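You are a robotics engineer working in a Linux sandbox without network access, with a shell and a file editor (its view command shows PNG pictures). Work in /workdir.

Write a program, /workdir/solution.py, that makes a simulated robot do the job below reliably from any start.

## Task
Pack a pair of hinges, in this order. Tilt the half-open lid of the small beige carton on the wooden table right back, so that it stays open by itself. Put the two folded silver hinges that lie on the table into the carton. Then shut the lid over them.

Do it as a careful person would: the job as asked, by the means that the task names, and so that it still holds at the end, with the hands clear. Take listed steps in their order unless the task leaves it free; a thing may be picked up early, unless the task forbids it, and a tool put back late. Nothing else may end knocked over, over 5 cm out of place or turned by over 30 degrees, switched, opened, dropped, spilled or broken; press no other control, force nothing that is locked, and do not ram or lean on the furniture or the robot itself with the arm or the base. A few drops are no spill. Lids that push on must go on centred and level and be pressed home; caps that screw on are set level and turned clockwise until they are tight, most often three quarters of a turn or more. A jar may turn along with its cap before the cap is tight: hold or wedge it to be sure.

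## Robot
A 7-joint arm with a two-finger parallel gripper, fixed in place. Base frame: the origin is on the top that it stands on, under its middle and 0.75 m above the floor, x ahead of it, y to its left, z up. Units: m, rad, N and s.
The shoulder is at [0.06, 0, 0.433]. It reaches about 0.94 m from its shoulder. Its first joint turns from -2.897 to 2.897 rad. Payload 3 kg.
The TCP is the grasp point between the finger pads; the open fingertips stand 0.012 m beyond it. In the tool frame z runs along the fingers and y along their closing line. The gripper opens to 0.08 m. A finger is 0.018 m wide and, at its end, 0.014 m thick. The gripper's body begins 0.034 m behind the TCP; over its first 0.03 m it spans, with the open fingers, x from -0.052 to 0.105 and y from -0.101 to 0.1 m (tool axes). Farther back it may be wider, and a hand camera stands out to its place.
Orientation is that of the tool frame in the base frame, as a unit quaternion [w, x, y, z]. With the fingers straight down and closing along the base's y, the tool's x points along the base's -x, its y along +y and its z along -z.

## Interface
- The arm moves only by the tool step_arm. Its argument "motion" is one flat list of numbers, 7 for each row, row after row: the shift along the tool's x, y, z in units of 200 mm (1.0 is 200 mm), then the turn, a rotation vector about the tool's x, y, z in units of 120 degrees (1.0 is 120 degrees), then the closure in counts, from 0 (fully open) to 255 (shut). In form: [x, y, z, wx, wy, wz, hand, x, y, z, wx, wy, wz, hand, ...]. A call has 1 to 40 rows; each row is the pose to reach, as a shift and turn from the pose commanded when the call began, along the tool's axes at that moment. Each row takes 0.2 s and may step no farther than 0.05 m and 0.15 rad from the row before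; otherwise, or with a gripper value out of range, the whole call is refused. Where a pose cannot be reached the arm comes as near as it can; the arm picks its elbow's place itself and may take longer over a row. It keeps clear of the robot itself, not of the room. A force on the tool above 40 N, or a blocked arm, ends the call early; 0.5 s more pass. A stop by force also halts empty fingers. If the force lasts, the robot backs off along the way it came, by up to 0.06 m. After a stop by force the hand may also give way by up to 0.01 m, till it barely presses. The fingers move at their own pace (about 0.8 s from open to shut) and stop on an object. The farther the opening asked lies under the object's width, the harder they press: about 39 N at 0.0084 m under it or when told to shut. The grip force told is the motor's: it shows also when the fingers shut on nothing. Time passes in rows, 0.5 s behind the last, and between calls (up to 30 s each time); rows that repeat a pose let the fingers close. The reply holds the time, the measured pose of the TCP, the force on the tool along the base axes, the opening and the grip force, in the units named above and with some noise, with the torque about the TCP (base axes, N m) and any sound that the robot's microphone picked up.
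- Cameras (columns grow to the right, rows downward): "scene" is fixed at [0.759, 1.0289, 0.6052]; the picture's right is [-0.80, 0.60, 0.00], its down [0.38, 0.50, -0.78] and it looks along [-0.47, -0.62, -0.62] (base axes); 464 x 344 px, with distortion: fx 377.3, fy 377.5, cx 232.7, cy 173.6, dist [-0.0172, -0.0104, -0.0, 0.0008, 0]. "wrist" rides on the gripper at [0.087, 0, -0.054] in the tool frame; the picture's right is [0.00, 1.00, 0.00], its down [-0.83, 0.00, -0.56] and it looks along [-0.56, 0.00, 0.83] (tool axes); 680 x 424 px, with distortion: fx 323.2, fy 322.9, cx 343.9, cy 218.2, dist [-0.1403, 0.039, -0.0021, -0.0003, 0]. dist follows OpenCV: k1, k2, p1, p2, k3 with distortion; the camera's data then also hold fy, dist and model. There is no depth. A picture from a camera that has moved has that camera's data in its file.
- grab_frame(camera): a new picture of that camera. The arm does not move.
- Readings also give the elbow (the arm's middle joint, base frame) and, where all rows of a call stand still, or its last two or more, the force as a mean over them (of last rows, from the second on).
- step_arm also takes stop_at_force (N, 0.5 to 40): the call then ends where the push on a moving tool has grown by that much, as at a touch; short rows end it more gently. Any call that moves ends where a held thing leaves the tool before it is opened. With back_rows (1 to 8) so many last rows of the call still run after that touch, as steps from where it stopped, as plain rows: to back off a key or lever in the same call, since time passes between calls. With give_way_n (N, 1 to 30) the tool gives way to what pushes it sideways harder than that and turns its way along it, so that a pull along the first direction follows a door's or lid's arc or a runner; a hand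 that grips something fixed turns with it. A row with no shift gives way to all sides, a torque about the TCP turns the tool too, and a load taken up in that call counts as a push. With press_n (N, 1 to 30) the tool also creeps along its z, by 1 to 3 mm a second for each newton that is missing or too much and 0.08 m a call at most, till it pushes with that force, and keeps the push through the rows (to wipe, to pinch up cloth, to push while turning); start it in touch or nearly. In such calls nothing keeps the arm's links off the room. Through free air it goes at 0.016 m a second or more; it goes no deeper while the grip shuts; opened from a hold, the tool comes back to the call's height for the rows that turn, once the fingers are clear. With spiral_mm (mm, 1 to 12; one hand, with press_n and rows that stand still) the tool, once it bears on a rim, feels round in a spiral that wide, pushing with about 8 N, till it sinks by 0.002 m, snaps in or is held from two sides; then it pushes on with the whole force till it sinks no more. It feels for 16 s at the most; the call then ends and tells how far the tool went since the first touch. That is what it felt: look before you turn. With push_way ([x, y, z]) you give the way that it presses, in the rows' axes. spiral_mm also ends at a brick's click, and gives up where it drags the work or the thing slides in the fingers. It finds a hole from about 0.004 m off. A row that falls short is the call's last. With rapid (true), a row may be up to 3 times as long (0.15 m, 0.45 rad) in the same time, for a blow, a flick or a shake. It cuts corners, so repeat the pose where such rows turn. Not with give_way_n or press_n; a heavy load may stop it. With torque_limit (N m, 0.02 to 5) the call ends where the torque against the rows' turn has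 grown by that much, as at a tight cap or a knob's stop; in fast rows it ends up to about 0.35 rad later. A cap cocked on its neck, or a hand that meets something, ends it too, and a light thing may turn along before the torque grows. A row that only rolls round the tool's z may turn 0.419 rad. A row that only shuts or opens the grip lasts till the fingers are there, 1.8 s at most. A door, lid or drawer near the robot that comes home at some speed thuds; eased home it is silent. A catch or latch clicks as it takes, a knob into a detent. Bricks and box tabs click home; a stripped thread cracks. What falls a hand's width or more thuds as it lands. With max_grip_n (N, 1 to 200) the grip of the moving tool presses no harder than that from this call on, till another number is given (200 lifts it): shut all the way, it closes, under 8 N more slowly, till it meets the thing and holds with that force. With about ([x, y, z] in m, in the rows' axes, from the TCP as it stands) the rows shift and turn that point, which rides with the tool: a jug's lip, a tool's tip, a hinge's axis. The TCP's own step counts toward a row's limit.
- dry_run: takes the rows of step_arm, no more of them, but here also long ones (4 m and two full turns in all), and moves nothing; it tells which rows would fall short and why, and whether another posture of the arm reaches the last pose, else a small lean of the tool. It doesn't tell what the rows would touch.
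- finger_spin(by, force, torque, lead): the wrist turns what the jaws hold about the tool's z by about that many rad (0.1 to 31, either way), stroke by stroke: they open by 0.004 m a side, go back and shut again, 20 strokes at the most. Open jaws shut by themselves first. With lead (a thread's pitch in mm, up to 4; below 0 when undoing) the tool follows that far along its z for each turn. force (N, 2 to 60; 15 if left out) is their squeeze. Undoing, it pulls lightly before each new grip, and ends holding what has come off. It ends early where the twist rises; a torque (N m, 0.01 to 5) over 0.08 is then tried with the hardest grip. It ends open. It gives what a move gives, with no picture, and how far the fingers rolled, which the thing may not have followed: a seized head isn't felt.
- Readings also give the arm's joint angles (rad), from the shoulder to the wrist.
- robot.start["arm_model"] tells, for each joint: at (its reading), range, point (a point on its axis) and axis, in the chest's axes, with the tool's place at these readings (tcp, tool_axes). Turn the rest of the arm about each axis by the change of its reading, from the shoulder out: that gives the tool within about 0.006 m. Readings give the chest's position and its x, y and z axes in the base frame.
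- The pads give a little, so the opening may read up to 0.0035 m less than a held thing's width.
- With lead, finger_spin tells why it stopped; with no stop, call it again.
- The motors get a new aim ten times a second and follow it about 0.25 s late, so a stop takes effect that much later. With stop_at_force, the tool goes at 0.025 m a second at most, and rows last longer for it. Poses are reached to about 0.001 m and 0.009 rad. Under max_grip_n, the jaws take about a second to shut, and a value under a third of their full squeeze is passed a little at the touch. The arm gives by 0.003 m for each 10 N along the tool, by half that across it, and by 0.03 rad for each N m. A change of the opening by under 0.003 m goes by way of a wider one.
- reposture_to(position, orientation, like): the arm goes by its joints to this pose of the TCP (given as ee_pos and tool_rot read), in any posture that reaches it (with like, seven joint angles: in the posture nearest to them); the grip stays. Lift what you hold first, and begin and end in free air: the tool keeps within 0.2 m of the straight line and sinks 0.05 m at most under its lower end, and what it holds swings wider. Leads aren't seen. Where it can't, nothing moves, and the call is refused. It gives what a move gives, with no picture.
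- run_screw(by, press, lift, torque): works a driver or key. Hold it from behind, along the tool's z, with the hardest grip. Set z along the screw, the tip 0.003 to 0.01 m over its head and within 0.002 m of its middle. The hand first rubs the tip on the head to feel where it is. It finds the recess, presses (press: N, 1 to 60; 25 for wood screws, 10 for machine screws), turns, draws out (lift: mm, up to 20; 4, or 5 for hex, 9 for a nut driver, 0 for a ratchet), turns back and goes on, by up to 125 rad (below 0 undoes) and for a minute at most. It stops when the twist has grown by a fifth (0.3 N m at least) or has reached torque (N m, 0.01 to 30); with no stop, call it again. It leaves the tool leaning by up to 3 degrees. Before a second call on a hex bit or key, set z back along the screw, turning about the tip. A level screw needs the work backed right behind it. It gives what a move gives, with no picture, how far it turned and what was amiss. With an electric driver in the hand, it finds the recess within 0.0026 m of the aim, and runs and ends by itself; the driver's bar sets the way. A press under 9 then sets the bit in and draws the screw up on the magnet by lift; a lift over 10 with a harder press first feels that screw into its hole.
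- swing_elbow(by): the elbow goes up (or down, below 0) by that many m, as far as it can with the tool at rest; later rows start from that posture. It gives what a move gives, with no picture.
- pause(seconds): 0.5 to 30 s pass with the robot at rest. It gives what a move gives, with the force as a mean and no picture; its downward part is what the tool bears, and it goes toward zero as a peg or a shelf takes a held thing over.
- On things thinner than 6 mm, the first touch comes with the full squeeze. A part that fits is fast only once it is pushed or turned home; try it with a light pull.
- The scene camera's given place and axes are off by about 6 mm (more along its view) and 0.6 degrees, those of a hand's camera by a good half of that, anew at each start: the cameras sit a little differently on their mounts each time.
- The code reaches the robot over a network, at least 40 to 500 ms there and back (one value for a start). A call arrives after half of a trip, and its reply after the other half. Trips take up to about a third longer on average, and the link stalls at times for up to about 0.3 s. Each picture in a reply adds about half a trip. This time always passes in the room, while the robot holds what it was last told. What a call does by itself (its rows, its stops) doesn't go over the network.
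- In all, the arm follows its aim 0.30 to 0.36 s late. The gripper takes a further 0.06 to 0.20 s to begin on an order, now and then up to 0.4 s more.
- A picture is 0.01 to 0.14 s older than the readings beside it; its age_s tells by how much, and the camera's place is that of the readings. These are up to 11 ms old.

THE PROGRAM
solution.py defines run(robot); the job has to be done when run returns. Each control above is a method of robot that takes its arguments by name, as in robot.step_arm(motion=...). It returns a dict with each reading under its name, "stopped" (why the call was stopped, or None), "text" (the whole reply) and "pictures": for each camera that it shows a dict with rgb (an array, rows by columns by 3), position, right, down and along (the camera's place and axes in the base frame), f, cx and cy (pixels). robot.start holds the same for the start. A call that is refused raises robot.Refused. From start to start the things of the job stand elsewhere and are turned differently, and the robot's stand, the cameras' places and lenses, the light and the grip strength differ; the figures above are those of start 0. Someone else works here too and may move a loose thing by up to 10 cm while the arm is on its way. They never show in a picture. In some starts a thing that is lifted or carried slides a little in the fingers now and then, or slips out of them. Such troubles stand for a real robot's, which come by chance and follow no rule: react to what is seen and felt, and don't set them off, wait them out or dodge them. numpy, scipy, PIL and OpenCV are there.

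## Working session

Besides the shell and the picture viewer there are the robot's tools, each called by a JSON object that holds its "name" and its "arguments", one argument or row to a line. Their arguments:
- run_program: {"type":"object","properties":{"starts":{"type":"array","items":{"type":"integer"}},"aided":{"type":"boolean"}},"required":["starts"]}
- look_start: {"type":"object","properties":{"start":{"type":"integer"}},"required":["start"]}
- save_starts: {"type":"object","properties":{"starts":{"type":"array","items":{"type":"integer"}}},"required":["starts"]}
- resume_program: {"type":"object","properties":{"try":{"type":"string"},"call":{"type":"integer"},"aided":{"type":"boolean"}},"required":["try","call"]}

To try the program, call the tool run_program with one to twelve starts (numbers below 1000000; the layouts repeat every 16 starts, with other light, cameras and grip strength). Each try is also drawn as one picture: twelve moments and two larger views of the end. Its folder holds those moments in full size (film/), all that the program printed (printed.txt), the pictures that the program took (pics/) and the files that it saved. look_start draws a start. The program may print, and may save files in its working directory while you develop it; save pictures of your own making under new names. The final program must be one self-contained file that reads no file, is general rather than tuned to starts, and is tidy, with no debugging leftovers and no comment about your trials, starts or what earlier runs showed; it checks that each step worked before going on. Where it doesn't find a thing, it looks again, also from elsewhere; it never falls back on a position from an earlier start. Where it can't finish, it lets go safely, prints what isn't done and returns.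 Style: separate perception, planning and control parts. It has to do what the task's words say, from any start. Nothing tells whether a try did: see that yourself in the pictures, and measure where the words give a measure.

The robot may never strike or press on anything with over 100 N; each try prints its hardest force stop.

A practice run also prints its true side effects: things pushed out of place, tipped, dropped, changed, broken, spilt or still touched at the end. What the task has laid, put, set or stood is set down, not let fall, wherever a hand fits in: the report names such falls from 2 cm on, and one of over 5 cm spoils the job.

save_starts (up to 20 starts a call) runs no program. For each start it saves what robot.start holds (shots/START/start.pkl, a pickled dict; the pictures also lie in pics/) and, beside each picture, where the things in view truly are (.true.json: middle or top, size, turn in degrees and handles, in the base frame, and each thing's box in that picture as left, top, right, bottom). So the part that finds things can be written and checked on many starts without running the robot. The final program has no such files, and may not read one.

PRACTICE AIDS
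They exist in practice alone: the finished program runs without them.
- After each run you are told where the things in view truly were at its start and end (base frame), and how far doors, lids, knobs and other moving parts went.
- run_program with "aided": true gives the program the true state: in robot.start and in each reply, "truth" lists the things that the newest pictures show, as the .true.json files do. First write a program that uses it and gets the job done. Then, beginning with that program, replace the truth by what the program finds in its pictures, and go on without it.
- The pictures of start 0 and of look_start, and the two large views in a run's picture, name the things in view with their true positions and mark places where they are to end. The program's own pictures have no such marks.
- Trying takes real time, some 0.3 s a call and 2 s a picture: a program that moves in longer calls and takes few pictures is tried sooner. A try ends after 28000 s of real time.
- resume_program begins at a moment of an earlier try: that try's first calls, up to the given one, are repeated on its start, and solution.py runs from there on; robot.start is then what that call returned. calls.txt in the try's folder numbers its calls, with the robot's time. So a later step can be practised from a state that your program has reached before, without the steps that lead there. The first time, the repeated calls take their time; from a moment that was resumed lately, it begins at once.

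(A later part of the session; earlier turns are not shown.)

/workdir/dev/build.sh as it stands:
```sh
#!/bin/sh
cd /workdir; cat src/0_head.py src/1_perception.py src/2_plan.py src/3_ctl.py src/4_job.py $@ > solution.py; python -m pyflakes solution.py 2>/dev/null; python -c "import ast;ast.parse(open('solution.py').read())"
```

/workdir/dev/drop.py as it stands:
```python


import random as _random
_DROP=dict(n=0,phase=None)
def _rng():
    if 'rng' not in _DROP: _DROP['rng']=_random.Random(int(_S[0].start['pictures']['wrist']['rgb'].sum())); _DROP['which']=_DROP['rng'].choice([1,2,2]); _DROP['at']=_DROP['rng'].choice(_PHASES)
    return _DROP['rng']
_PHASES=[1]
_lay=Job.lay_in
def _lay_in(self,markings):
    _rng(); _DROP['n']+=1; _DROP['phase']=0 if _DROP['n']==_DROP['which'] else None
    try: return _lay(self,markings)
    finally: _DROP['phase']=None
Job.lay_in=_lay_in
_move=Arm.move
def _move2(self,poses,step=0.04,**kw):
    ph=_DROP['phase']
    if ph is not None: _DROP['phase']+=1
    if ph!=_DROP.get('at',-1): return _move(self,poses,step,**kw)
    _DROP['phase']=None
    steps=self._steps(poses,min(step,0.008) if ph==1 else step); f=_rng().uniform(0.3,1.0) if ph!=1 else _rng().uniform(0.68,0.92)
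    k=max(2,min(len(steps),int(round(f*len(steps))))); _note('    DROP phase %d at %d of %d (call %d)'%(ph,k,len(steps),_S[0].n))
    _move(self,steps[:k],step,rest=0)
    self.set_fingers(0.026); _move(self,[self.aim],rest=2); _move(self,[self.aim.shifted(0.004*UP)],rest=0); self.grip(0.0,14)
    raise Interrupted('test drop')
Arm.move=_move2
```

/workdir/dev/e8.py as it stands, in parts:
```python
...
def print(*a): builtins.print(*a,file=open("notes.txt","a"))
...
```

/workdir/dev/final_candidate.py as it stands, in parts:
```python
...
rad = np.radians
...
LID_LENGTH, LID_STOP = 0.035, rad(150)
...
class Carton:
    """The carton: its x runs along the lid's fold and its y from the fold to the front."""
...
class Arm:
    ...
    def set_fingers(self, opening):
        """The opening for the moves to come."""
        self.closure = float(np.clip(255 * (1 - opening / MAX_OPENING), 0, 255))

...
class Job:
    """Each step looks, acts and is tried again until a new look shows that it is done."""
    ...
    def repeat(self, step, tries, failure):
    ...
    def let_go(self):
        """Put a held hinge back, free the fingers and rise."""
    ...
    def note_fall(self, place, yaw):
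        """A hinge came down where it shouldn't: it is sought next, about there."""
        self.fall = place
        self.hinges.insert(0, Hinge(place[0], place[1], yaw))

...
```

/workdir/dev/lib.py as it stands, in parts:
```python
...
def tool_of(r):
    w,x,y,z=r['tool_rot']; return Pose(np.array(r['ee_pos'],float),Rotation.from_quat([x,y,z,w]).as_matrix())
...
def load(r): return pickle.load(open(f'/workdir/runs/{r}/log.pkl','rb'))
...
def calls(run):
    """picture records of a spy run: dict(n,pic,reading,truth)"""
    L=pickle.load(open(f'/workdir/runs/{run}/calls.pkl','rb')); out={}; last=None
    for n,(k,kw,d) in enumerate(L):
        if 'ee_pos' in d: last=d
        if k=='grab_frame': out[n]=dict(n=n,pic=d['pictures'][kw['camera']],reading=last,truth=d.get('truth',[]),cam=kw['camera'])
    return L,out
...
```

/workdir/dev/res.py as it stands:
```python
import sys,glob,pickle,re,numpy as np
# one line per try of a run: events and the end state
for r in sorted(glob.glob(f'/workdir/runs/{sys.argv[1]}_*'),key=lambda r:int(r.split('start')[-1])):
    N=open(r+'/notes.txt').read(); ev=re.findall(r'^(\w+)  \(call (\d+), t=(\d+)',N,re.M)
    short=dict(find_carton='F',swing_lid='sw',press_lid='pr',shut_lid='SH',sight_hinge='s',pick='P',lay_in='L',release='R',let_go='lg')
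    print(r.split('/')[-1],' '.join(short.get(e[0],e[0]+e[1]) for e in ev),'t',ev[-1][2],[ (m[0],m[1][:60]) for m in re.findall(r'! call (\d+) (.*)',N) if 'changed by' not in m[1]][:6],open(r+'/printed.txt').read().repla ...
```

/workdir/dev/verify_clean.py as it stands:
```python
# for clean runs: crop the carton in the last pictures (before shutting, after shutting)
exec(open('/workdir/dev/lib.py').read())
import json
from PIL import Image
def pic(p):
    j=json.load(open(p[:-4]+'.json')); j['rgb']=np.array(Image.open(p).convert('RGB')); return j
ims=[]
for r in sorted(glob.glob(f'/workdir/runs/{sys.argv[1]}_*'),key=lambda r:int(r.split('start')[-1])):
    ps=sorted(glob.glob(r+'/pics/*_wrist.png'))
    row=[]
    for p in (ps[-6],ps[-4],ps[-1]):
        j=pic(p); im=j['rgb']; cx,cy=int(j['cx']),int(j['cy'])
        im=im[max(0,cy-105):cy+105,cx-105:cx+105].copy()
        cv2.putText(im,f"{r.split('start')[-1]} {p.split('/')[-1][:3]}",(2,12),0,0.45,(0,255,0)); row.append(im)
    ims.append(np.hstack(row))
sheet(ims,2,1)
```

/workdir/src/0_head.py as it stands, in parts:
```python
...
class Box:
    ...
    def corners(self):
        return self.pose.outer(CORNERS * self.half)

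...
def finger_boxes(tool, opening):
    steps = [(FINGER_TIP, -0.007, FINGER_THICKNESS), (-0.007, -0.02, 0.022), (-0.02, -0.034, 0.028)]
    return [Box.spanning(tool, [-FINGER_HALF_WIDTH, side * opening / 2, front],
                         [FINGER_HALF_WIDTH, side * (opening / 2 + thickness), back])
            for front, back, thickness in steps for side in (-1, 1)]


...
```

{"name": "run_program", "arguments": {
  "starts": [80009,90009,90025,90000,90006,90008,90015,90002,90003,90012,90005,90013]
}}

```text
start 80009: the program ran to its end; ended at 267 s after 119 calls; force stops 0; side effects: none; picture: runs/045_start80009/film.png
truly, at the start (base frame, m): carton lid middle [0.572, 0.489, 0.045], turned to 65.0 degrees (shut 0.0, open 150.0); butt hinge middle [0.65, 0.57, 0.003], turned 72.0 degrees; hinge carton top [0.566, 0.495, 0.001], turned -135.0 degrees; butt hinge middle [0.224, 0.311, 0.003], turned 56.0 degrees; hinge leaf middle [0.223, 0.309, 0.005], turned to 180.0 degrees (shut 180.0, open 0.0); twin electrodes middle [0.702, 0.147, 0.135], slid to -0.0 (shut 0.0, open 0.031); welding shuttle middle [0.649, 0.143, 0.028], slid to 0.0 (shut 0.0, open 0.105); hinge carton middle [0.566, 0.495, 0.014], turned -135.0 degrees; steel flap blank middle [0.46, 0.0, 0.001], turned -114.0 degrees; bench welder main switch middle [0.62, -0.007, 0.106], turned to 0.0 degrees (shut 0.0, open 90.0); bench welder heat dial middle [0.572, -0.056, 0.106], turned to 0.0 degrees (shut -50.0, open 50.0); steel flap blank middle [0.366, -0.047, 0.001], turned -148.0 degrees; hinge leaf middle [0.649, 0.568, 0.005], turned to 180.0 degrees (shut 180.0, open 0.0)
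truly, at the end (base frame, m): carton lid middle [0.544, 0.485, 0.027], turned to -0.0 degrees (shut 0.0, open 150.0); hinge carton top [0.546, 0.483, 0.001], turned -135.0 degrees; hinge carton middle [0.546, 0.483, 0.014], turned -135.0 degrees; twin electrodes middle [0.702, 0.147, 0.135], slid to -0.0 (shut 0.0, open 0.031); welding shuttle middle [0.649, 0.143, 0.028], slid to 0.0 (shut 0.0, open 0.105)
truly, parts that move: carton lid turns from 0 (shut) to 150 (open) degrees: 65 at the start, -0 to 150 on the way, -0 at the end; hinge leaf turns from 180 (shut) to 0 (open) degrees: 180 at the start, 180 to 180 on the way, 180 at the end; twin electrodes slides from 0 (shut) to 31 (open) mm: -0 at the start, -0 to -0 on the way, -0 at the end; welding shuttle slides from 0 (shut) to 105 (open) mm: 0 at the start, 0 to 0 on the way, 0 at the end; bench welder main switch turns from 0 (shut) to 90 (open) degrees: 0 at the start, 0 to 0 on the way, 0 at the end; bench welder heat dial turns from -50 (shut) to 50 (open) degrees: 0 at the start, 0 to 0 on the way, 0 at the end; hinge leaf turns from 180 (shut) to 0 (open) degrees: 180 at the start, 180 to 180 on the way, 180 at the end; hinge leaf turns from 180 (shut) to 0 (open) degrees: 180 at the start, 180 to 180 on the way, 180 at the end
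Both hinges are in the carton and its lid is shut.

start 90009: the program ran to its end; ended at 250 s after 104 calls; force stops 0; side effects: none; picture: runs/045_start90009/film.png
truly, at the start (base frame, m): carton lid middle [0.572, 0.489, 0.045], turned to 65.0 degrees (shut 0.0, open 150.0); butt hinge middle [0.65, 0.57, 0.003], turned 72.0 degrees; hinge carton top [0.566, 0.495, 0.001], turned -135.0 degrees; butt hinge middle [0.224, 0.311, 0.003], turned 56.0 degrees; hinge leaf middle [0.223, 0.309, 0.005], turned to 180.0 degrees (shut 180.0, open 0.0)
truly, at the end (base frame, m): carton lid middle [0.562, 0.501, 0.027], turned to -0.0 degrees (shut 0.0, open 150.0); hinge carton top [0.564, 0.499, 0.001], turned -135.0 degrees; hinge carton middle [0.564, 0.499, 0.014], turned -135.0 degrees; welding shuttle middle [0.649, 0.143, 0.028], slid to 0.0 (shut 0.0, open 0.105)
truly, parts that move: carton lid turns from 0 (shut) to 150 (open) degrees: 65 at the start, -0 to 150 on the way, -0 at the end; hinge leaf turns from 180 (shut) to 0 (open) degrees: 180 at the start, 180 to 180 on the way, 180 at the end; twin electrodes slides from 0 (shut) to 31 (open) mm: -0 at the start, -0 to -0 on the way, -0 at the end; hinge leaf turns from 180 (shut) to 0 (open) degrees: 180 at the start, 180 to 180 on the way, 180 at the end; hinge leaf turns from 180 (shut) to 0 (open) degrees: 180 at the start, 180 to 180 on the way, 180 at the end; welding shuttle slides from 0 (shut) to 105 (open) mm: 0 at the start, 0 to 0 on the way, 0 at the end; hinge leaf turns from 180 (shut) to 0 (open) degrees: 179.7 at the start, 179.7 to 179.7 on the way, 179.7 at the end; hinge leaf turns from 180 (shut) to 0 (open) degrees: 179.7 at the start, 179.7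 to 179.7 on the way, 179.7 at the end
Both hinges are in the carton and its lid is shut.

start 90025: the program ran to its end; ended at 275 s after 121 calls; force stops 0; side effects: none; picture: runs/045_start90025/film.png
truly, at the start (base frame, m): carton lid middle [0.572, 0.489, 0.045], turned to 65.0 degrees (shut 0.0, open 150.0); butt hinge middle [0.65, 0.57, 0.003], turned 72.0 degrees; hinge carton top [0.566, 0.495, 0.001], turned -135.0 degrees; butt hinge middle [0.224, 0.311, 0.003], turned 56.0 degrees; bench welder weld button middle [0.615, -0.106, 0.211], slid to -0.0 (shut 0.0, open 0.005); bench welder main switch middle [0.62, -0.007, 0.106], turned to 0.0 degrees (shut 0.0, open 90.0); bench welder heat dial middle [0.572, -0.056, 0.106], turned to 0.0 degrees (shut -50.0, open 50.0); twin electrodes middle [0.702, 0.147, 0.135], slid to -0.0 (shut 0.0, open 0.031); bench welder counter reset button middle [0.525, -0.105, 0.107], slid to -0.0 (shut 0.0, open 0.003); welding shuttle middle [0.649, 0.143, 0.028], slid to 0.0 (shut 0.0, open 0.105); steel flap blank middle [0.46, 0.0, 0.001], turned -114.0 degrees; steel flap blank middle [0.366, -0.047, 0.001], turned -148.0 degrees; steel flap blank middle [0.305, -0.136, 0.001], turned -97.0 degrees
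truly, at the end (base frame, m): carton lid middle [0.543, 0.484, 0.027], turned to -0.0 degrees (shut 0.0, open 150.0); hinge carton top [0.545, 0.483, 0.001], turned -135.0 degrees; hinge carton middle [0.545, 0.483, 0.014], turned -135.0 degrees; twin electrodes middle [0.702, 0.147, 0.135], slid to -0.0 (shut 0.0, open 0.031); welding shuttle middle [0.649, 0.143, 0.028], slid to 0.0 (shut 0.0, open 0.105)
truly, parts that move: carton lid turns from 0 (shut) to 150 (open) degrees: 65 at the start, -0 to 150 on the way, -0 at the end; bench welder weld button slides from 0 (shut) to 5 (open) mm: -0 at the start, -0 to -0 on the way, -0 at the end; bench welder main switch turns from 0 (shut) to 90 (open) degrees: 0 at the start, 0 to 0 on the way, 0 at the end; bench welder heat dial turns from -50 (shut) to 50 (open) degrees: 0 at the start, 0 to 0 on the way, 0 at the end; twin electrodes slides from 0 (shut) to 31 (open) mm: -0 at the start, -0 to -0 on the way, -0 at the end; bench welder counter reset button slides from 0 (shut) to 3 (open) mm: -0 at the start, -0 to -0 on the way, -0 at the end; welding shuttle slides from 0 (shut) to 105 (open) mm: 0 at the start, 0 to 0 on the way, 0 at the end; hinge leaf turns from 180 (shut) to 0 (open) degrees: 180 at the start, 180 to 180 on the way, 180 at the end
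Both hinges are in the carton and its lid is shut.

start 90000: the program ran to its end; ended at 211 s after 95 calls; force stops 0; side effects: none; picture: runs/045_start90000/film.png
truly, at the start (base frame, m): carton lid middle [0.431, 0.347, 0.045], turned to 65.0 degrees (shut 0.0, open 150.0); butt hinge middle [0.605, 0.628, 0.003], turned -41.0 degrees; hinge carton top [0.424, 0.354, 0.001], turned -135.0 degrees; butt hinge middle [0.376, 0.435, 0.003], turned -101.0 degrees; hinge leaf middle [0.377, 0.437, 0.005], turned to 180.0 degrees (shut 180.0, open 0.0); hinge carton middle [0.424, 0.354, 0.014], turned -135.0 degrees; hinge leaf middle [0.604, 0.629, 0.005], turned to 180.0 degrees (shut 180.0, open 0.0)
truly, at the end (base frame, m): carton lid middle [0.42, 0.359, 0.027], turned to -0.0 degrees (shut 0.0, open 150.0); hinge carton top [0.421, 0.357, 0.001], turned -136.0 degrees; hinge carton middle [0.421, 0.357, 0.014], turned -136.0 degrees; welding shuttle middle [0.507, 0.002, 0.028], slid to 0.0 (shut 0.0, open 0.105)
truly, parts that move: carton lid turns from 0 (shut) to 150 (open) degrees: 65 at the start, -0 to 148.1 on the way, -0 at the end; hinge leaf turns from 180 (shut) to 0 (open) degrees: 180 at the start, 180 to 180 on the way, 180 at the end; hinge leaf turns from 180 (shut) to 0 (open) degrees: 180 at the start, 180 to 180 on the way, 180 at the end; twin electrodes slides from 0 (shut) to 31 (open) mm: -0 at the start, -0 to -0 on the way, -0 at the end; welding shuttle slides from 0 (shut) to 105 (open) mm: 0 at the start, 0 to 0 on the way, 0 at the end; hinge leaf turns from 180 (shut) to 0 (open) degrees: 180 at the start, 180 to 180 on the way, 180 at the end; hinge leaf turns from 180 (shut) to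 0 (open) degrees: 179.9 at the start, 179.9 to 179.9 on the way, 179.9 at the end; hinge leaf turns from 180 (shut) to 0 (open) degrees: 180 at the start, 180 to 180 on the way, 180 at the end
Both hinges are in the carton and its lid is shut.

start 90006: the program ran to its end; ended at 275 s after 105 calls; force stops 0; side effects: none; picture: runs/045_start90006/film.png
truly, at the start (base frame, m): carton lid middle [0.395, 0.312, 0.045], turned to 65.0 degrees (shut 0.0, open 150.0); butt hinge middle [0.542, 0.662, 0.003], turned 131.0 degrees; hinge carton top [0.389, 0.318, 0.001], turned -135.0 degrees; butt hinge middle [0.336, 0.259, 0.003], turned 52.0 degrees; hinge carton middle [0.389, 0.318, 0.014], turned -135.0 degrees; hinge leaf middle [0.335, 0.258, 0.005], turned to 180.0 degrees (shut 180.0, open 0.0); hinge leaf middle [0.543, 0.661, 0.005], turned to 180.0 degrees (shut 180.0, open 0.0)
truly, at the end (base frame, m): carton lid middle [0.382, 0.325, 0.027], turned to -0.0 degrees (shut 0.0, open 150.0); hinge carton top [0.384, 0.323, 0.001], turned -135.0 degrees; hinge carton middle [0.384, 0.323, 0.014], turned -135.0 degrees; twin electrodes middle [0.525, -0.03, 0.135], slid to -0.0 (shut 0.0, open 0.031); welding shuttle middle [0.472, -0.033, 0.028], slid to 0.0 (shut 0.0, open 0.105)
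truly, parts that move: carton lid turns from 0 (shut) to 150 (open) degrees: 65 at the start, -0 to 150 on the way, -0 at the end; hinge leaf turns from 180 (shut) to 0 (open) degrees: 180 at the start, 180 to 180 on the way, 180 at the end; hinge leaf turns from 180 (shut) to 0 (open) degrees: 180 at the start, 180 to 180 on the way, 180 at the end; twin electrodes slides from 0 (shut) to 31 (open) mm: -0 at the start, -0 to -0 on the way, -0 at the end; welding shuttle slides from 0 (shut) to 105 (open) mm: 0 at the start, 0 to 0 on the way, 0 at the end; hinge leaf turns from 180 (shut) to 0 (open) degrees: 180 at the start, 180 to 180 on the way, 180 at the end; hinge leaf turns from 180 (shut) to 0 (open) degrees: 179.8 at the start, 179.8 to 179.8 on the way, 179.8 at the end; hinge leaf turns from 180 (shut) to 0 (open) degrees: 179.7 at the start, 179.7 to 179.7 on the way, 179.7 at the end
Both hinges are in the carton and its lid is shut.

start 90008: the program ran to its end; ended at 215 s after 97 calls; force stops 0; side effects: none; picture: runs/045_start90008/film.png
truly, at the start (base frame, m): carton lid middle [0.466, 0.383, 0.045], turned to 65.0 degrees (shut 0.0, open 150.0); butt hinge middle [0.588, 0.647, 0.003], turned 132.0 degrees; hinge carton top [0.46, 0.389, 0.001], turned -135.0 degrees; butt hinge middle [0.293, 0.221, 0.003], turned 99.0 degrees; hinge carton middle [0.46, 0.389, 0.014], turned -135.0 degrees; hinge leaf middle [0.293, 0.219, 0.005], turned to 180.0 degrees (shut 180.0, open 0.0)
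truly, at the end (base frame, m): carton lid middle [0.456, 0.39, 0.027], turned to -0.0 degrees (shut 0.0, open 150.0); hinge carton top [0.458, 0.389, 0.001], turned -137.0 degrees; hinge carton middle [0.458, 0.389, 0.014], turned -137.0 degrees; twin electrodes middle [0.596, 0.04, 0.135], slid to -0.0 (shut 0.0, open 0.031); welding shuttle middle [0.543, 0.037, 0.028], slid to 0.0 (shut 0.0, open 0.105)
truly, parts that move: carton lid turns from 0 (shut) to 150 (open) degrees: 65 at the start, -0 to 150 on the way, -0 at the end; hinge leaf turns from 180 (shut) to 0 (open) degrees: 180 at the start, 180 to 180 on the way, 180 at the end; hinge leaf turns from 180 (shut) to 0 (open) degrees: 180 at the start, 180 to 180 on the way, 180 at the end; hinge leaf turns from 180 (shut) to 0 (open) degrees: 180 at the start, 180 to 180 on the way, 180 at the end; welding shuttle slides from 0 (shut) to 105 (open) mm: 0 at the start, 0 to 0 on the way, 0 at the end; hinge leaf turns from 180 (shut) to 0 (open) degrees: 179.8 at the start, 179.8 to 179.8 on the way, 179.8 at the end; hinge leaf turns from 180 (shut) to 0 (open) degrees: 179.7 at the start, 179.7 to 179.7 on the way, 179.7 at the end; hinge leaf turns from 180 (shut) to 0 (open) degrees: 179.7 at the start, 179.7 to 179.7 on the way, 179.7 at the end
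Both hinges are in the carton and its lid is shut.

start 90015: the program ran to its end; ended at 207 s after 95 calls; force stops 0; side effects: none; picture: runs/045_start90015/film.png
truly, at the start (base frame, m): carton lid middle [0.55, -0.059, 0.045], turned to 65.0 degrees (shut 0.0, open 150.0); butt hinge middle [0.809, 0.026, 0.003], turned 161.0 degrees; hinge carton top [0.55, -0.05, 0.001], turned 180.0 degrees; butt hinge middle [0.272, -0.017, 0.003], turned 76.0 degrees; twin electrodes middle [0.4, -0.393, 0.135], slid to -0.0 (shut 0.0, open 0.031); hinge carton middle [0.55, -0.05, 0.014], turned 180.0 degrees; hinge leaf middle [0.272, -0.019, 0.005], turned to 180.0 degrees (shut 180.0, open 0.0); welding shuttle middle [0.36, -0.357, 0.028], slid to 0.0 (shut 0.0, open 0.105)
truly, at the end (base frame, m): carton lid middle [0.55, -0.041, 0.027], turned to -0.0 degrees (shut 0.0, open 150.0); hinge carton top [0.55, -0.044, 0.001], turned 180.0 degrees; hinge carton middle [0.55, -0.044, 0.014], turned 180.0 degrees; welding shuttle middle [0.36, -0.357, 0.028], slid to 0.0 (shut 0.0, open 0.105)
truly, parts that move: carton lid turns from 0 (shut) to 150 (open) degrees: 65 at the start, -0 to 150 on the way, -0 at the end; twin electrodes slides from 0 (shut) to 31 (open) mm: -0 at the start, -0 to -0 on the way, -0 at the end; hinge leaf turns from 180 (shut) to 0 (open) degrees: 180 at the start, 180 to 180 on the way, 180 at the end; welding shuttle slides from 0 (shut) to 105 (open) mm: 0 at the start, 0 to 0 on the way, 0 at the end; hinge leaf turns from 180 (shut) to 0 (open) degrees: 180 at the start, 180 to 180 on the way, 180 at the end; hinge leaf turns from 180 (shut) to 0 (open) degrees: 180 at the start, 180 to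 180 on the way, 180 at the end; hinge leaf turns from 180 (shut) to 0 (open) degrees: 180 at the start, 180 to 180 on the way, 180 at the end; hinge leaf turns from 180 (shut) to 0 (open) degrees: 180 at the start, 180 to 180 on the way, 180 at the end
Both hinges are in the carton and its lid is shut.

start 90002: the program ran to its end; ended at 233 s after 97 calls; force stops 0; side effects: none; picture: runs/045_start90002/film.png
truly, at the start (base frame, m): carton lid middle [0.501, 0.418, 0.045], turned to 65.0 degrees (shut 0.0, open 150.0); butt hinge middle [0.545, 0.572, 0.003], turned 128.0 degrees; hinge carton top [0.495, 0.424, 0.001], turned -135.0 degrees; butt hinge middle [0.262, 0.278, 0.003], turned 22.0 degrees; hinge leaf middle [0.26, 0.277, 0.005], turned to 180.0 degrees (shut 180.0, open 0.0)
truly, at the end (base frame, m): carton lid middle [0.491, 0.429, 0.027], turned to -0.0 degrees (shut 0.0, open 150.0); hinge carton top [0.492, 0.428, 0.001], turned -135.0 degrees; hinge carton middle [0.492, 0.428, 0.014], turned -135.0 degrees; welding shuttle middle [0.578, 0.073, 0.028], slid to 0.0 (shut 0.0, open 0.105)
truly, parts that move: carton lid turns from 0 (shut) to 150 (open) degrees: 65 at the start, -0 to 150 on the way, -0 at the end; hinge leaf turns from 180 (shut) to 0 (open) degrees: 180 at the start, 180 to 180 on the way, 180 at the end; hinge leaf turns from 180 (shut) to 0 (open) degrees: 180 at the start, 180 to 180 on the way, 180 at the end; hinge leaf turns from 180 (shut) to 0 (open) degrees: 180 at the start, 180 to 180 on the way, 180 at the end; twin electrodes slides from 0 (shut) to 31 (open) mm: -0 at the start, -0 to -0 on the way, -0 at the end; welding shuttle slides from 0 (shut) to 105 (open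) mm: 0 at the start, 0 to 0 on the way, 0 at the end; hinge leaf turns from 180 (shut) to 0 (open) degrees: 180 at the start, 180 to 180 on the way, 180 at the end; hinge leaf turns from 180 (shut) to 0 (open) degrees: 176.2 at the start, 176.2 to 176.2 on the way, 176.2 at the end
Both hinges are in the carton and its lid is shut.

start 90003: the program ran to its end; ended at 228 s after 99 calls; force stops 0; side effects: none; picture: runs/045_start90003/film.png
truly, at the start (base frame, m): carton lid middle [0.431, 0.347, 0.045], turned to 65.0 degrees (shut 0.0, open 150.0); butt hinge middle [0.609, 0.51, 0.003], turned -57.0 degrees; hinge carton top [0.424, 0.354, 0.001], turned -135.0 degrees; butt hinge middle [0.353, 0.452, 0.003], turned 149.0 degrees; twin electrodes middle [0.561, 0.005, 0.135], slid to -0.0 (shut 0.0, open 0.031); bench welder main switch middle [0.479, -0.149, 0.106], turned to 0.0 degrees (shut 0.0, open 90.0); bench welder heat dial middle [0.43, -0.197, 0.106], turned to 0.0 degrees (shut -50.0, open 50.0); welding shuttle middle [0.507, 0.002, 0.028], slid to 0.0 (shut 0.0, open 0.105); bench welder weld button middle [0.474, -0.247, 0.211], slid to -0.0 (shut 0.0, open 0.005); bench welder counter reset button middle [0.384, -0.247, 0.107], slid to -0.0 (shut 0.0, open 0.003); steel flap blank middle [0.318, -0.141, 0.001], turned -114.0 degrees; hinge carton middle [0.424, 0.354, 0.014], turned -135.0 degrees
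truly, at the end (base frame, m): carton lid middle [0.415, 0.362, 0.027], turned to -0.0 degrees (shut 0.0, open 150.0); hinge carton top [0.417, 0.36, 0.001], turned -136.0 degrees; hinge carton middle [0.417, 0.36, 0.014], turned -136.0 degrees; twin electrodes middle [0.561, 0.005, 0.135], slid to -0.0 (shut 0.0, open 0.031); welding shuttle middle [0.507, 0.002, 0.028], slid to 0.0 (shut 0.0, open 0.105)
truly, parts that move: carton lid turns from 0 (shut) to 150 (open) degrees: 65 at the start, -0 to 150 on the way, -0 at the end; twin electrodes slides from 0 (shut) to 31 (open) mm: -0 at the start, -0 to -0 on the way, -0 at the end; bench welder main switch turns from 0 (shut) to 90 (open) degrees: 0 at the start, 0 to 0 on the way, 0 at the end; bench welder heat dial turns from -50 (shut) to 50 (open) degrees: 0 at the start, 0 to 0 on the way, 0 at the end; welding shuttle slides from 0 (shut) to 105 (open) mm: 0 at the start, 0 to 0 on the way, 0 at the end; bench welder weld button slides from 0 (shut) to 5 (open) mm: -0 at the start, -0 to -0 on the way, -0 at the end; bench welder counter reset button slides from 0 (shut) to 3 (open) mm: -0 at the start, -0 to -0 on the way, -0 at the end; hinge leaf turns from 180 (shut) to 0 (open) degrees: 180 at the start, 180 to 180 on the way, 180 at the end
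Both hinges are in the carton and its lid is shut.

start 90012: the program ran to its end; ended at 219 s after 100 calls; force stops 0; side effects: none; picture: runs/045_start90012/film.png
truly, at the start (base frame, m): carton lid middle [0.55, -0.059, 0.045], turned to 65.0 degrees (shut 0.0, open 150.0); butt hinge middle [0.742, -0.139, 0.003], turned 163.0 degrees; hinge carton top [0.55, -0.05, 0.001], turned 180.0 degrees; butt hinge middle [0.3, 0.01, 0.003], turned 134.0 degrees; twin electrodes middle [0.4, -0.393, 0.135], slid to -0.0 (shut 0.0, open 0.031); bench welder weld button middle [0.16, -0.51, 0.211], slid to -0.0 (shut 0.0, open 0.005); bench welder main switch middle [0.233, -0.444, 0.106], turned to 0.0 degrees (shut 0.0, open 90.0); bench welder heat dial middle [0.165, -0.444, 0.106], turned to 0.0 degrees (shut -50.0, open 50.0); welding shuttle middle [0.36, -0.357, 0.028], slid to 0.0 (shut 0.0, open 0.105); bench welder counter reset button middle [0.097, -0.446, 0.107], slid to -0.0 (shut 0.0, open 0.003); steel flap blank middle [0.125, -0.325, 0.001], turned -159.0 degrees
truly, at the end (base frame, m): carton lid middle [0.551, -0.042, 0.027], turned to -0.0 degrees (shut 0.0, open 150.0); hinge carton top [0.551, -0.044, 0.001], turned 180.0 degrees; hinge carton middle [0.551, -0.044, 0.014], turned 180.0 degrees; twin electrodes middle [0.4, -0.393, 0.135], slid to -0.0 (shut 0.0, open 0.031); welding shuttle middle [0.36, -0.357, 0.028], slid to 0.0 (shut 0.0, open 0.105)
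truly, parts that move: carton lid turns from 0 (shut) to 150 (open) degrees: 65 at the start, -0 to 150 on the way, -0 at the end; twin electrodes slides from 0 (shut) to 31 (open) mm: -0 at the start, -0 to -0 on the way, -0 at the end; bench welder weld button slides from 0 (shut) to 5 (open) mm: -0 at the start, -0 to -0 on the way, -0 at the end; bench welder main switch turns from 0 (shut) to 90 (open) degrees: 0 at the start, 0 to 0 on the way, 0 at the end; bench welder heat dial turns from -50 (shut) to 50 (open) degrees: 0 at the start, 0 to 0 on the way, 0 at the end; welding shuttle slides from 0 (shut) to 105 (open) mm: 0 at the start, 0 to 0 on the way, 0 at the end; bench welder counter reset button slides from 0 (shut) to 3 (open) mm: -0 at the start, -0 to -0 on the way, -0 at the end; hinge leaf turns from 180 (shut) to 0 (open) degrees: 180 at the start, 180 to 180 on the way, 180 at the end
Both hinges are in the carton and its lid is shut.

start 90005: the program ran to its end; ended at 236 s after 106 calls; force stops 0; side effects: none; picture: runs/045_start90005/film.png
truly, at the start (base frame, m): carton lid middle [0.431, 0.347, 0.045], turned to 65.0 degrees (shut 0.0, open 150.0); butt hinge middle [0.475, 0.491, 0.003], turned -125.0 degrees; hinge carton top [0.424, 0.354, 0.001], turned -135.0 degrees; butt hinge middle [0.488, 0.308, 0.003], turned -36.0 degrees; hinge carton middle [0.424, 0.354, 0.014], turned -135.0 degrees; hinge leaf middle [0.477, 0.492, 0.005], turned to 180.0 degrees (shut 180.0, open 0.0); hinge leaf middle [0.486, 0.309, 0.005], turned to 180.0 degrees (shut 180.0, open 0.0)
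truly, at the end (base frame, m): carton lid middle [0.42, 0.36, 0.027], turned to -0.0 degrees (shut 0.0, open 150.0); hinge carton top [0.422, 0.358, 0.001], turned -137.0 degrees; hinge carton middle [0.422, 0.358, 0.014], turned -137.0 degrees; welding shuttle middle [0.507, 0.002, 0.028], slid to 0.0 (shut 0.0, open 0.105)
truly, parts that move: carton lid turns from 0 (shut) to 150 (open) degrees: 65 at the start, -0 to 150 on the way, -0 at the end; hinge leaf turns from 180 (shut) to 0 (open) degrees: 180 at the start, 180 to 180 on the way, 180 at the end; hinge leaf turns from 180 (shut) to 0 (open) degrees: 180 at the start, 180 to 180 on the way, 180 at the end; twin electrodes slides from 0 (shut) to 31 (open) mm: -0 at the start, -0 to -0 on the way, -0 at the end; welding shuttle slides from 0 (shut) to 105 (open) mm: 0 at the start, 0 to 0 on the way, 0 at the end; hinge leaf turns from 180 (shut) to 0 (open) degrees: 180 at the start, 180 to 180 on the way, 180 at the end; hinge leaf turns from 180 (shut) to 0 (open) degrees: 179.8 at the start, 179.8 to 179.8 on the way, 179.8 at the end; hinge leaf turns from 180 (shut) to 0 (open) degrees: 178.6 at the start, 178.6 to 178.6 on the way, 178.6 at the end
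Both hinges are in the carton and its lid is shut.

start 90013: the program ran to its end; ended at 217 s after 93 calls; force stops 0; side effects: none; picture: runs/045_start90013/film.png
truly, at the start (base frame, m): carton lid middle [0.431, 0.347, 0.045], turned to 65.0 degrees (shut 0.0, open 150.0); butt hinge middle [0.602, 0.493, 0.003], turned -2.0 degrees; hinge carton top [0.424, 0.354, 0.001], turned -135.0 degrees; butt hinge middle [0.375, 0.407, 0.003], turned 109.0 degrees
truly, at the end (base frame, m): carton lid middle [0.418, 0.36, 0.027], turned to -0.0 degrees (shut 0.0, open 150.0); hinge carton top [0.419, 0.359, 0.001], turned -135.0 degrees; hinge carton middle [0.419, 0.359, 0.014], turned -135.0 degrees; twin electrodes middle [0.561, 0.005, 0.135], slid to -0.0 (shut 0.0, open 0.031); welding shuttle middle [0.507, 0.002, 0.028], slid to 0.0 (shut 0.0, open 0.105)
truly, parts that move: carton lid turns from 0 (shut) to 150 (open) degrees: 65 at the start, -0 to 150 on the way, -0 at the end; hinge leaf turns from 180 (shut) to 0 (open) degrees: 180 at the start, 180 to 180 on the way, 180 at the end; hinge leaf turns from 180 (shut) to 0 (open) degrees: 180 at the start, 180 to 180 on the way, 180 at the end; twin electrodes slides from 0 (shut) to 31 (open) mm: -0 at the start, -0 to -0 on the way, -0 at the end; welding shuttle slides from 0 (shut) to 105 (open) mm: 0 at the start, 0 to 0 on the way, 0 at the end; hinge leaf turns from 180 (shut) to 0 (open) degrees: 180 at the start, 180 to 180 on the way, 180 at the end; hinge leaf turns from 180 (shut) to 0 (open) degrees: 180 at the start, 180 to 180 on the way, 180 at the end; hinge leaf turns from 180 (shut) to 0 (open) degrees: 180 at the start, 180 to 180 on the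 way, 180 at the end
Both hinges are in the carton and its lid is shut.
```

```bash
cd /workdir && python dev/res.py 045; cat dev/resume_rim.py; grep mount_error runs/044_start80009/notes.txt; sed -n 100,108p runs/044_start80009/calls.txt | cut -c1-150
```

```text
def _run(robot):
    job=Job(robot); job.arm.set_fingers(0.036)
    job.repeat(job.find_carton,4,'')
    job.carton=replace(job.carton,lid=LID_STOP)
    job.packed=1; job.stack=0.0067; job.hinges=[]; job.note_fall(job.carton.place, job.carton.yaw)
    try:
        job.repeat(job.pack_hinge,16,'pack'); print(job.packed,job.stack); job.repeat(job.shut_lid,2,'shut')
    except Trouble as e: print(e)
    job.let_go()
_trace(Job,'fill_height')
    mount_error [-0.9 -5.3  3.7 -2.  -1.5  7.7  1.9]
100 231.2 s step_arm
101 234.2 s step_arm
102 234.3 s grab_frame
103 236.3 s step_arm
104 238.6 s step_arm
105 240.3 s step_arm
106 246.4 s step_arm
107 248.2 s step_arm
108 248.3 s grab_frameTraceback (most recent call last):
  File "/workdir/dev/res.py", line 4, in <module>
    N=open(r+'/notes.txt').read(); ev=re.findall(r'^(\w+)  \(call (\d+), t=(\d+)',N,re.M)
      ~~~~^^^^^^^^^^^^^^^^
FileNotFoundError: [Errno 2] No such file or directory: '/workdir/runs/045_start80009/notes.txt'
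```

```bash
cd /workdir && ls runs/045_start80009; tail -c 600 solution.py; head -c 0 /dev/null; cmp solution.py runs/045_start80009/solution.py && echo same
```

```text
calls.txt
film
film.png
pics
printed.txt
solution.py
f.packed -= 1
            self.note_fall((beside[0] if beside else self.carton).place, self.carton.yaw)


def run(robot):
    job = Job(robot)
    try:
        job.run()
    except (Trouble, robot.Refused) as reason:
        print(f"Stopped: {reason}.")
    with suppress(Interrupted, robot.Refused):
        job.let_go()
        job.arm.move([hover_over(job.arm.pose, 0.08)])
    left = [step for step in ("open the lid", "put both hinges in", "shut the lid") if step not in job.done]
    print("Not done: " + ", ".join(left) + "." if left else "Both hinges are in the carton and its lid is shut.")
same
```

```bash
cd /workdir && python dev/verify_clean.py 045; cp solution.py dev/final_candidate.py; rm -rf dev/src_045; cp -r src dev/src_045; cat > dev/resume_fold.py <<'E'


def _run(robot):
    job=Job(robot); job.arm.set_fingers(0.036)
    job.mount=np.array([-0.9,-5.3,3.7,-2.,-1.5,7.7,1.9])/1000
    job.carton=Carton(0.5421,0.4844,rad(45.8),LID_STOP)
    job.packed=1; job.stack=0.0067; job.hinges=[]; job.note_fall(np.array([0.607,0.575,0.04]), rad(-5))
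    try:
        job.repeat(job.pack_hinge,16,'pack'); print(job.packed,job.stack); job.repeat(job.shut_lid,3,'shut')
    except Trouble as e: print(e)
    job.let_go()
E
dev/build.sh dev/spy.py dev/resume_fold.py
```

```text
(no output)
```

View /workdir/dev/m.png

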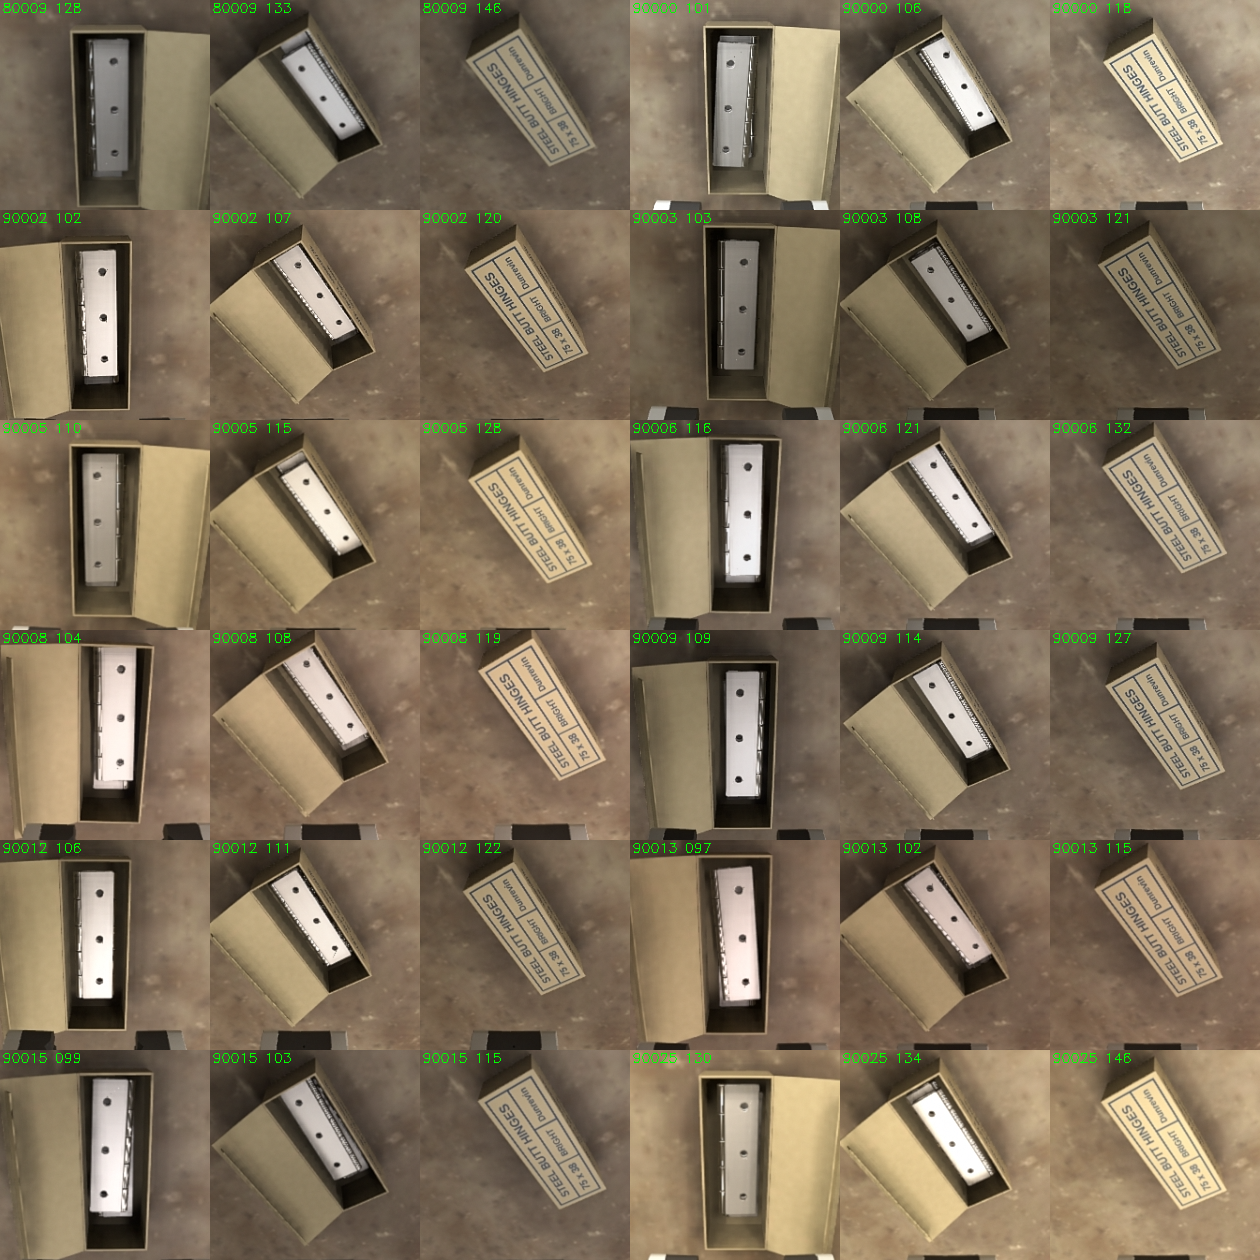

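{"name": "resume_program", "arguments": {
  "try": "044_start80009",
  "call": 105
}}

```text
start 80009: the program ran to its end; ended at 451 s after 98 calls; force stops 0; side effects: none; picture: runs/046_start80009/film.png
truly, at the start (base frame, m): carton lid middle [0.572, 0.489, 0.045], turned to 65.0 degrees (shut 0.0, open 150.0); butt hinge middle [0.65, 0.57, 0.003], turned 72.0 degrees; hinge carton top [0.566, 0.495, 0.001], turned -135.0 degrees; butt hinge middle [0.224, 0.311, 0.003], turned 56.0 degrees; hinge leaf middle [0.223, 0.309, 0.005], turned to 180.0 degrees (shut 180.0, open 0.0); twin electrodes middle [0.702, 0.147, 0.135], slid to -0.0 (shut 0.0, open 0.031); welding shuttle middle [0.649, 0.143, 0.028], slid to 0.0 (shut 0.0, open 0.105); hinge carton middle [0.566, 0.495, 0.014], turned -135.0 degrees; steel flap blank middle [0.46, 0.0, 0.001], turned -114.0 degrees; bench welder main switch middle [0.62, -0.007, 0.106], turned to 0.0 degrees (shut 0.0, open 90.0); bench welder heat dial middle [0.572, -0.056, 0.106], turned to 0.0 degrees (shut -50.0, open 50.0); steel flap blank middle [0.366, -0.047, 0.001], turned -148.0 degrees; hinge leaf middle [0.649, 0.568, 0.005], turned to 180.0 degrees (shut 180.0, open 0.0)
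truly, at the end (base frame, m): carton lid middle [0.538, 0.488, 0.027], turned to -0.0 degrees (shut 0.0, open 150.0); hinge carton top [0.54, 0.486, 0.001], turned -135.0 degrees; hinge carton middle [0.54, 0.486, 0.014], turned -135.0 degrees; welding shuttle middle [0.649, 0.143, 0.028], slid to 0.0 (shut 0.0, open 0.105)
truly, parts that move: carton lid turns from 0 (shut) to 150 (open) degrees: 65 at the start, -0 to 150 on the way, -0 at the end; hinge leaf turns from 180 (shut) to 0 (open) degrees: 180 at the start, 180 to 180 on the way, 180 at the end; twin electrodes slides from 0 (shut) to 31 (open) mm: -0 at the start, -0 to -0 on the way, -0 at the end; welding shuttle slides from 0 (shut) to 105 (open) mm: 0 at the start, 0 to 0 on the way, 0 at the end; bench welder main switch turns from 0 (shut) to 90 (open) degrees: 0 at the start, 0 to 0 on the way, 0 at the end; bench welder heat dial turns from -50 (shut) to 50 (open) degrees: 0 at the start, 0 to 0 on the way, 0 at the end; hinge leaf turns from 180 (shut) to 0 (open) degrees: 180 at the start, 180 to 180 on the way, 180 at the end; hinge leaf turns from 180 (shut) to 0 (open) degrees: 180 at the start, 180 to 180 on the way, 180 at the end
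Trying again: stopped in row 6: the held thing left the tool; the commanded pose is now the measured one
2 0.0119
```

```bash
cd /workdir && cat runs/046_start80009/notes.txt; cat dev/shift.py
```

```text
sight_hinge  (call 0, t=237)
    carton_in C(0.5405,0.4856,45.4,lid 150.0)
    inspect H(0.6234,0.5738,161.2 gape 22 roof 0)
fold  (call 9, t=258)
    touch_down -0.000112
    touch_down 0.000346
sight_hinge  (call 16, t=272)
    carton_in C(0.5412,0.4851,45.9,lid 150.0)
    inspect H(0.6230,0.5736,161.2)
pick  (call 24, t=288)
    touch_down 0.00102
    skim_table True
lay_in  (call 35, t=305)
      ! call 36 stopped in row 6: the held thing left the tool; the commanded pose is  [0.5, -0.1, -0.3]
let_go  (call 36, t=307)
sight_hinge  (call 38, t=310)
    carton_in C(0.5405,0.4854,45.7,lid 150.0)
    inspect H(0.6086,0.5739,2.0)
drag  (call 47, t=330)
    touch_down 0.00131
sight_hinge  (call 54, t=354)
    carton_in C(0.5407,0.4854,45.5,lid 150.0)
    inspect H(0.6128,0.5993,2.2)
pick  (call 63, t=375)
    touch_down -0.000754
    skim_table True
lay_in  (call 74, t=395)
    follow P(0.0264,-0.0004,0.0233 p20)
    carton_in C(0.5407,0.4865,46.3,lid 150.0)
    touch_down 0.000297
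    follow P(0.0250,-0.0003,0.0243 p22)
    carton_in C(0.5413,0.4856,46.3,lid 150.0)
release  (call 79, t=406)
    carton_in C(0.5410,0.4856,46.1,lid 150.0)
    steel_on [0.00163 0]
shut_lid  (call 83, t=414)
    carton_in C(0.5403,0.4855,46.3,lid 152.1)
    carton_in C(0.5404,0.4849,46.0,lid 150.0)
      ! call 93 stopped in row 3: the force on the tool changed by as much as was aske [-0.1, 0.3, 0.9]
    touch_down 0.00265
shut_lid  (call 93, t=442)
    carton_in C(0.5391,0.4871,45.7,lid 0.4)
let_go  (call 97, t=449)


import random as _random
_SH=dict(count={})
def _hook(name):
    g=getattr(Job,name)
    def f(self,*a,**k):
        if 'rng' not in _SH:
            r=_SH['rng']=_random.Random(int(_S[0].start['pictures']['wrist']['rgb'].sum()))
            _SH['plan']=r.sample([('open_lid',1,'c'),('swing_lid',1,'c'),('open_lid',2,'c'),('press_lid',1,'c'),('shut_lid',1,'c'),('sight_hinge',1,'h'),('sight_hinge',2,'h'),('pick',1,'h'),('pick',2,'h'),('sight_hinge',1,'c'),('lay_in',1,'c'),('lay_in',2,'c')],3)
        n=_SH['count'][name]=_SH['count'].get(name,0)+1; r=_SH['rng']
        for what in [p[2] for p in _SH['plan'] if p[:2]==(name,n)]:
            d=r.uniform(0.03,0.1)*level(r.uniform(0,6.28)); t=r.uniform(-.35,.35); _note('SHIFT_%s_%s  (call %d, t=0)'%(what,name,_S[0].n),_fmt(d),round(t,2))
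            if what=='c': self.carton=replace(self.carton.shifted(d),yaw=self.carton.yaw+t)
            else: h=self.hinges[0]; self.hinges[0]=Hinge(h.x+d[0],h.y+d[1],h.yaw+t)
        return g(self,*a,**k)
    setattr(Job,name,f)
for _n in ('open_lid','swing_lid','press_lid','shut_lid','sight_hinge','pick','lay_in'): _hook(_n)
```

```bash
cd /workdir && cat > dev/t.py <<'E'
exec(open('dev/lib.py').read())
runs=sorted(r.split('/')[1] for r in glob.glob('runs/0[34]*/calls.pkl'))
st={}
for r in runs:
    if r[:3] in ('030','031','033','035','036','037','038') and 'DROP' in open(f'runs/{r}/notes.txt').read(): continue
    L=pickle.load(open(f'runs/{r}/calls.pkl','rb'))
    for n,(k,kw,d) in enumerate(L):
        if kw.get('max_grip_n')==14 and 0.017<d['gripper_width']<0.025 and n+2<len(L):
            T=tool_of(d); lean=round(np.degrees(np.arccos(-T.axes[2,2]))/5)*5; h=1000*min(b.corners()[:,2].min() for b in finger_boxes(T,d['gripper_width']))
            slip=None
            for m in range(n+1,len(L)):
                kk,kw2,dd=L[m]
                if kk=='step_arm':
                    if kw2['motion'][-1]<250: break
                    if dd['gripper_width']<0.015 or 'left the tool' in (dd['stopped'] or ''): slip=(m-n,round(dd['time']-d['time'],1),(dd['stopped'] or '')[:18]); break
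            st.setdefault(lean,[]).append(slip is not None)
            if slip: print(r,n,'lean',lean,'h %.1f'%h,'F',d['gripper_force'],slip)
print({k:(sum(v),len(v)) for k,v in sorted(st.items())})
E
python dev/t.py
```

```text
030_start4 76 lean 5 h 0.2 F 11.1 (14, 33.6, 'stopped in row 4: ')
030_start8 50 lean 5 h 1.1 F 11.7 (5, 11.0, 'stopped in row 5: ')
031_start1 45 lean 5 h 0.6 F 12.1 (7, 17.9, 'stopped in row 4: ')
032_start119 44 lean 15 h 0.4 F 12.8 (5, 14.0, 'stopped in row 9: ')
040_start40121 27 lean 15 h 0.3 F 12.3 (2, 3.7, 'stopped in row 12:')
040_start40121 97 lean 5 h 0.8 F 12.8 (2, 4.4, 'stopped in row 18:')
040_start40121 130 lean 5 h 0.6 F 12.8 (2, 3.2, 'stopped in row 10:')
041_start50001 46 lean 5 h 1.3 F 12.0 (2, 5.6, 'stopped in row 23:')
042_start60020 67 lean 5 h 1.5 F 11.2 (2, 6.5, 'stopped in row 26:')
044_start80009 101 lean 20 h 0.8 F 12.7 (2, 2.1, 'stopped in row 5: ')
046_start80009 34 lean 25 h 1.3 F 11.5 (2, 2.2, 'stopped in row 6: ')
{0: (0, 3), 5: (7, 111), 10: (0, 7), 15: (2, 11), 20: (1, 28), 25: (1, 4)}
```

```bash
cd /workdir && sed -e 's/^_PHASES=\[1\]/_PHASES=[0,0,1]/' -e 's/    _move(self,steps\[:k\],step,rest=0)/    _move(self,steps[:k]+([steps[k-1].shifted(_rng().uniform(0.005,0.025)*UP)] if ph==0 else []),step,rest=0)/' -e 's/_rng().uniform(0.68,0.92)/_rng().uniform(0.3,0.8)/' dev/drop.py > dev/drop2.py && dev/build.sh dev/spy.py dev/drop2.py
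```

```text
(no output)
```

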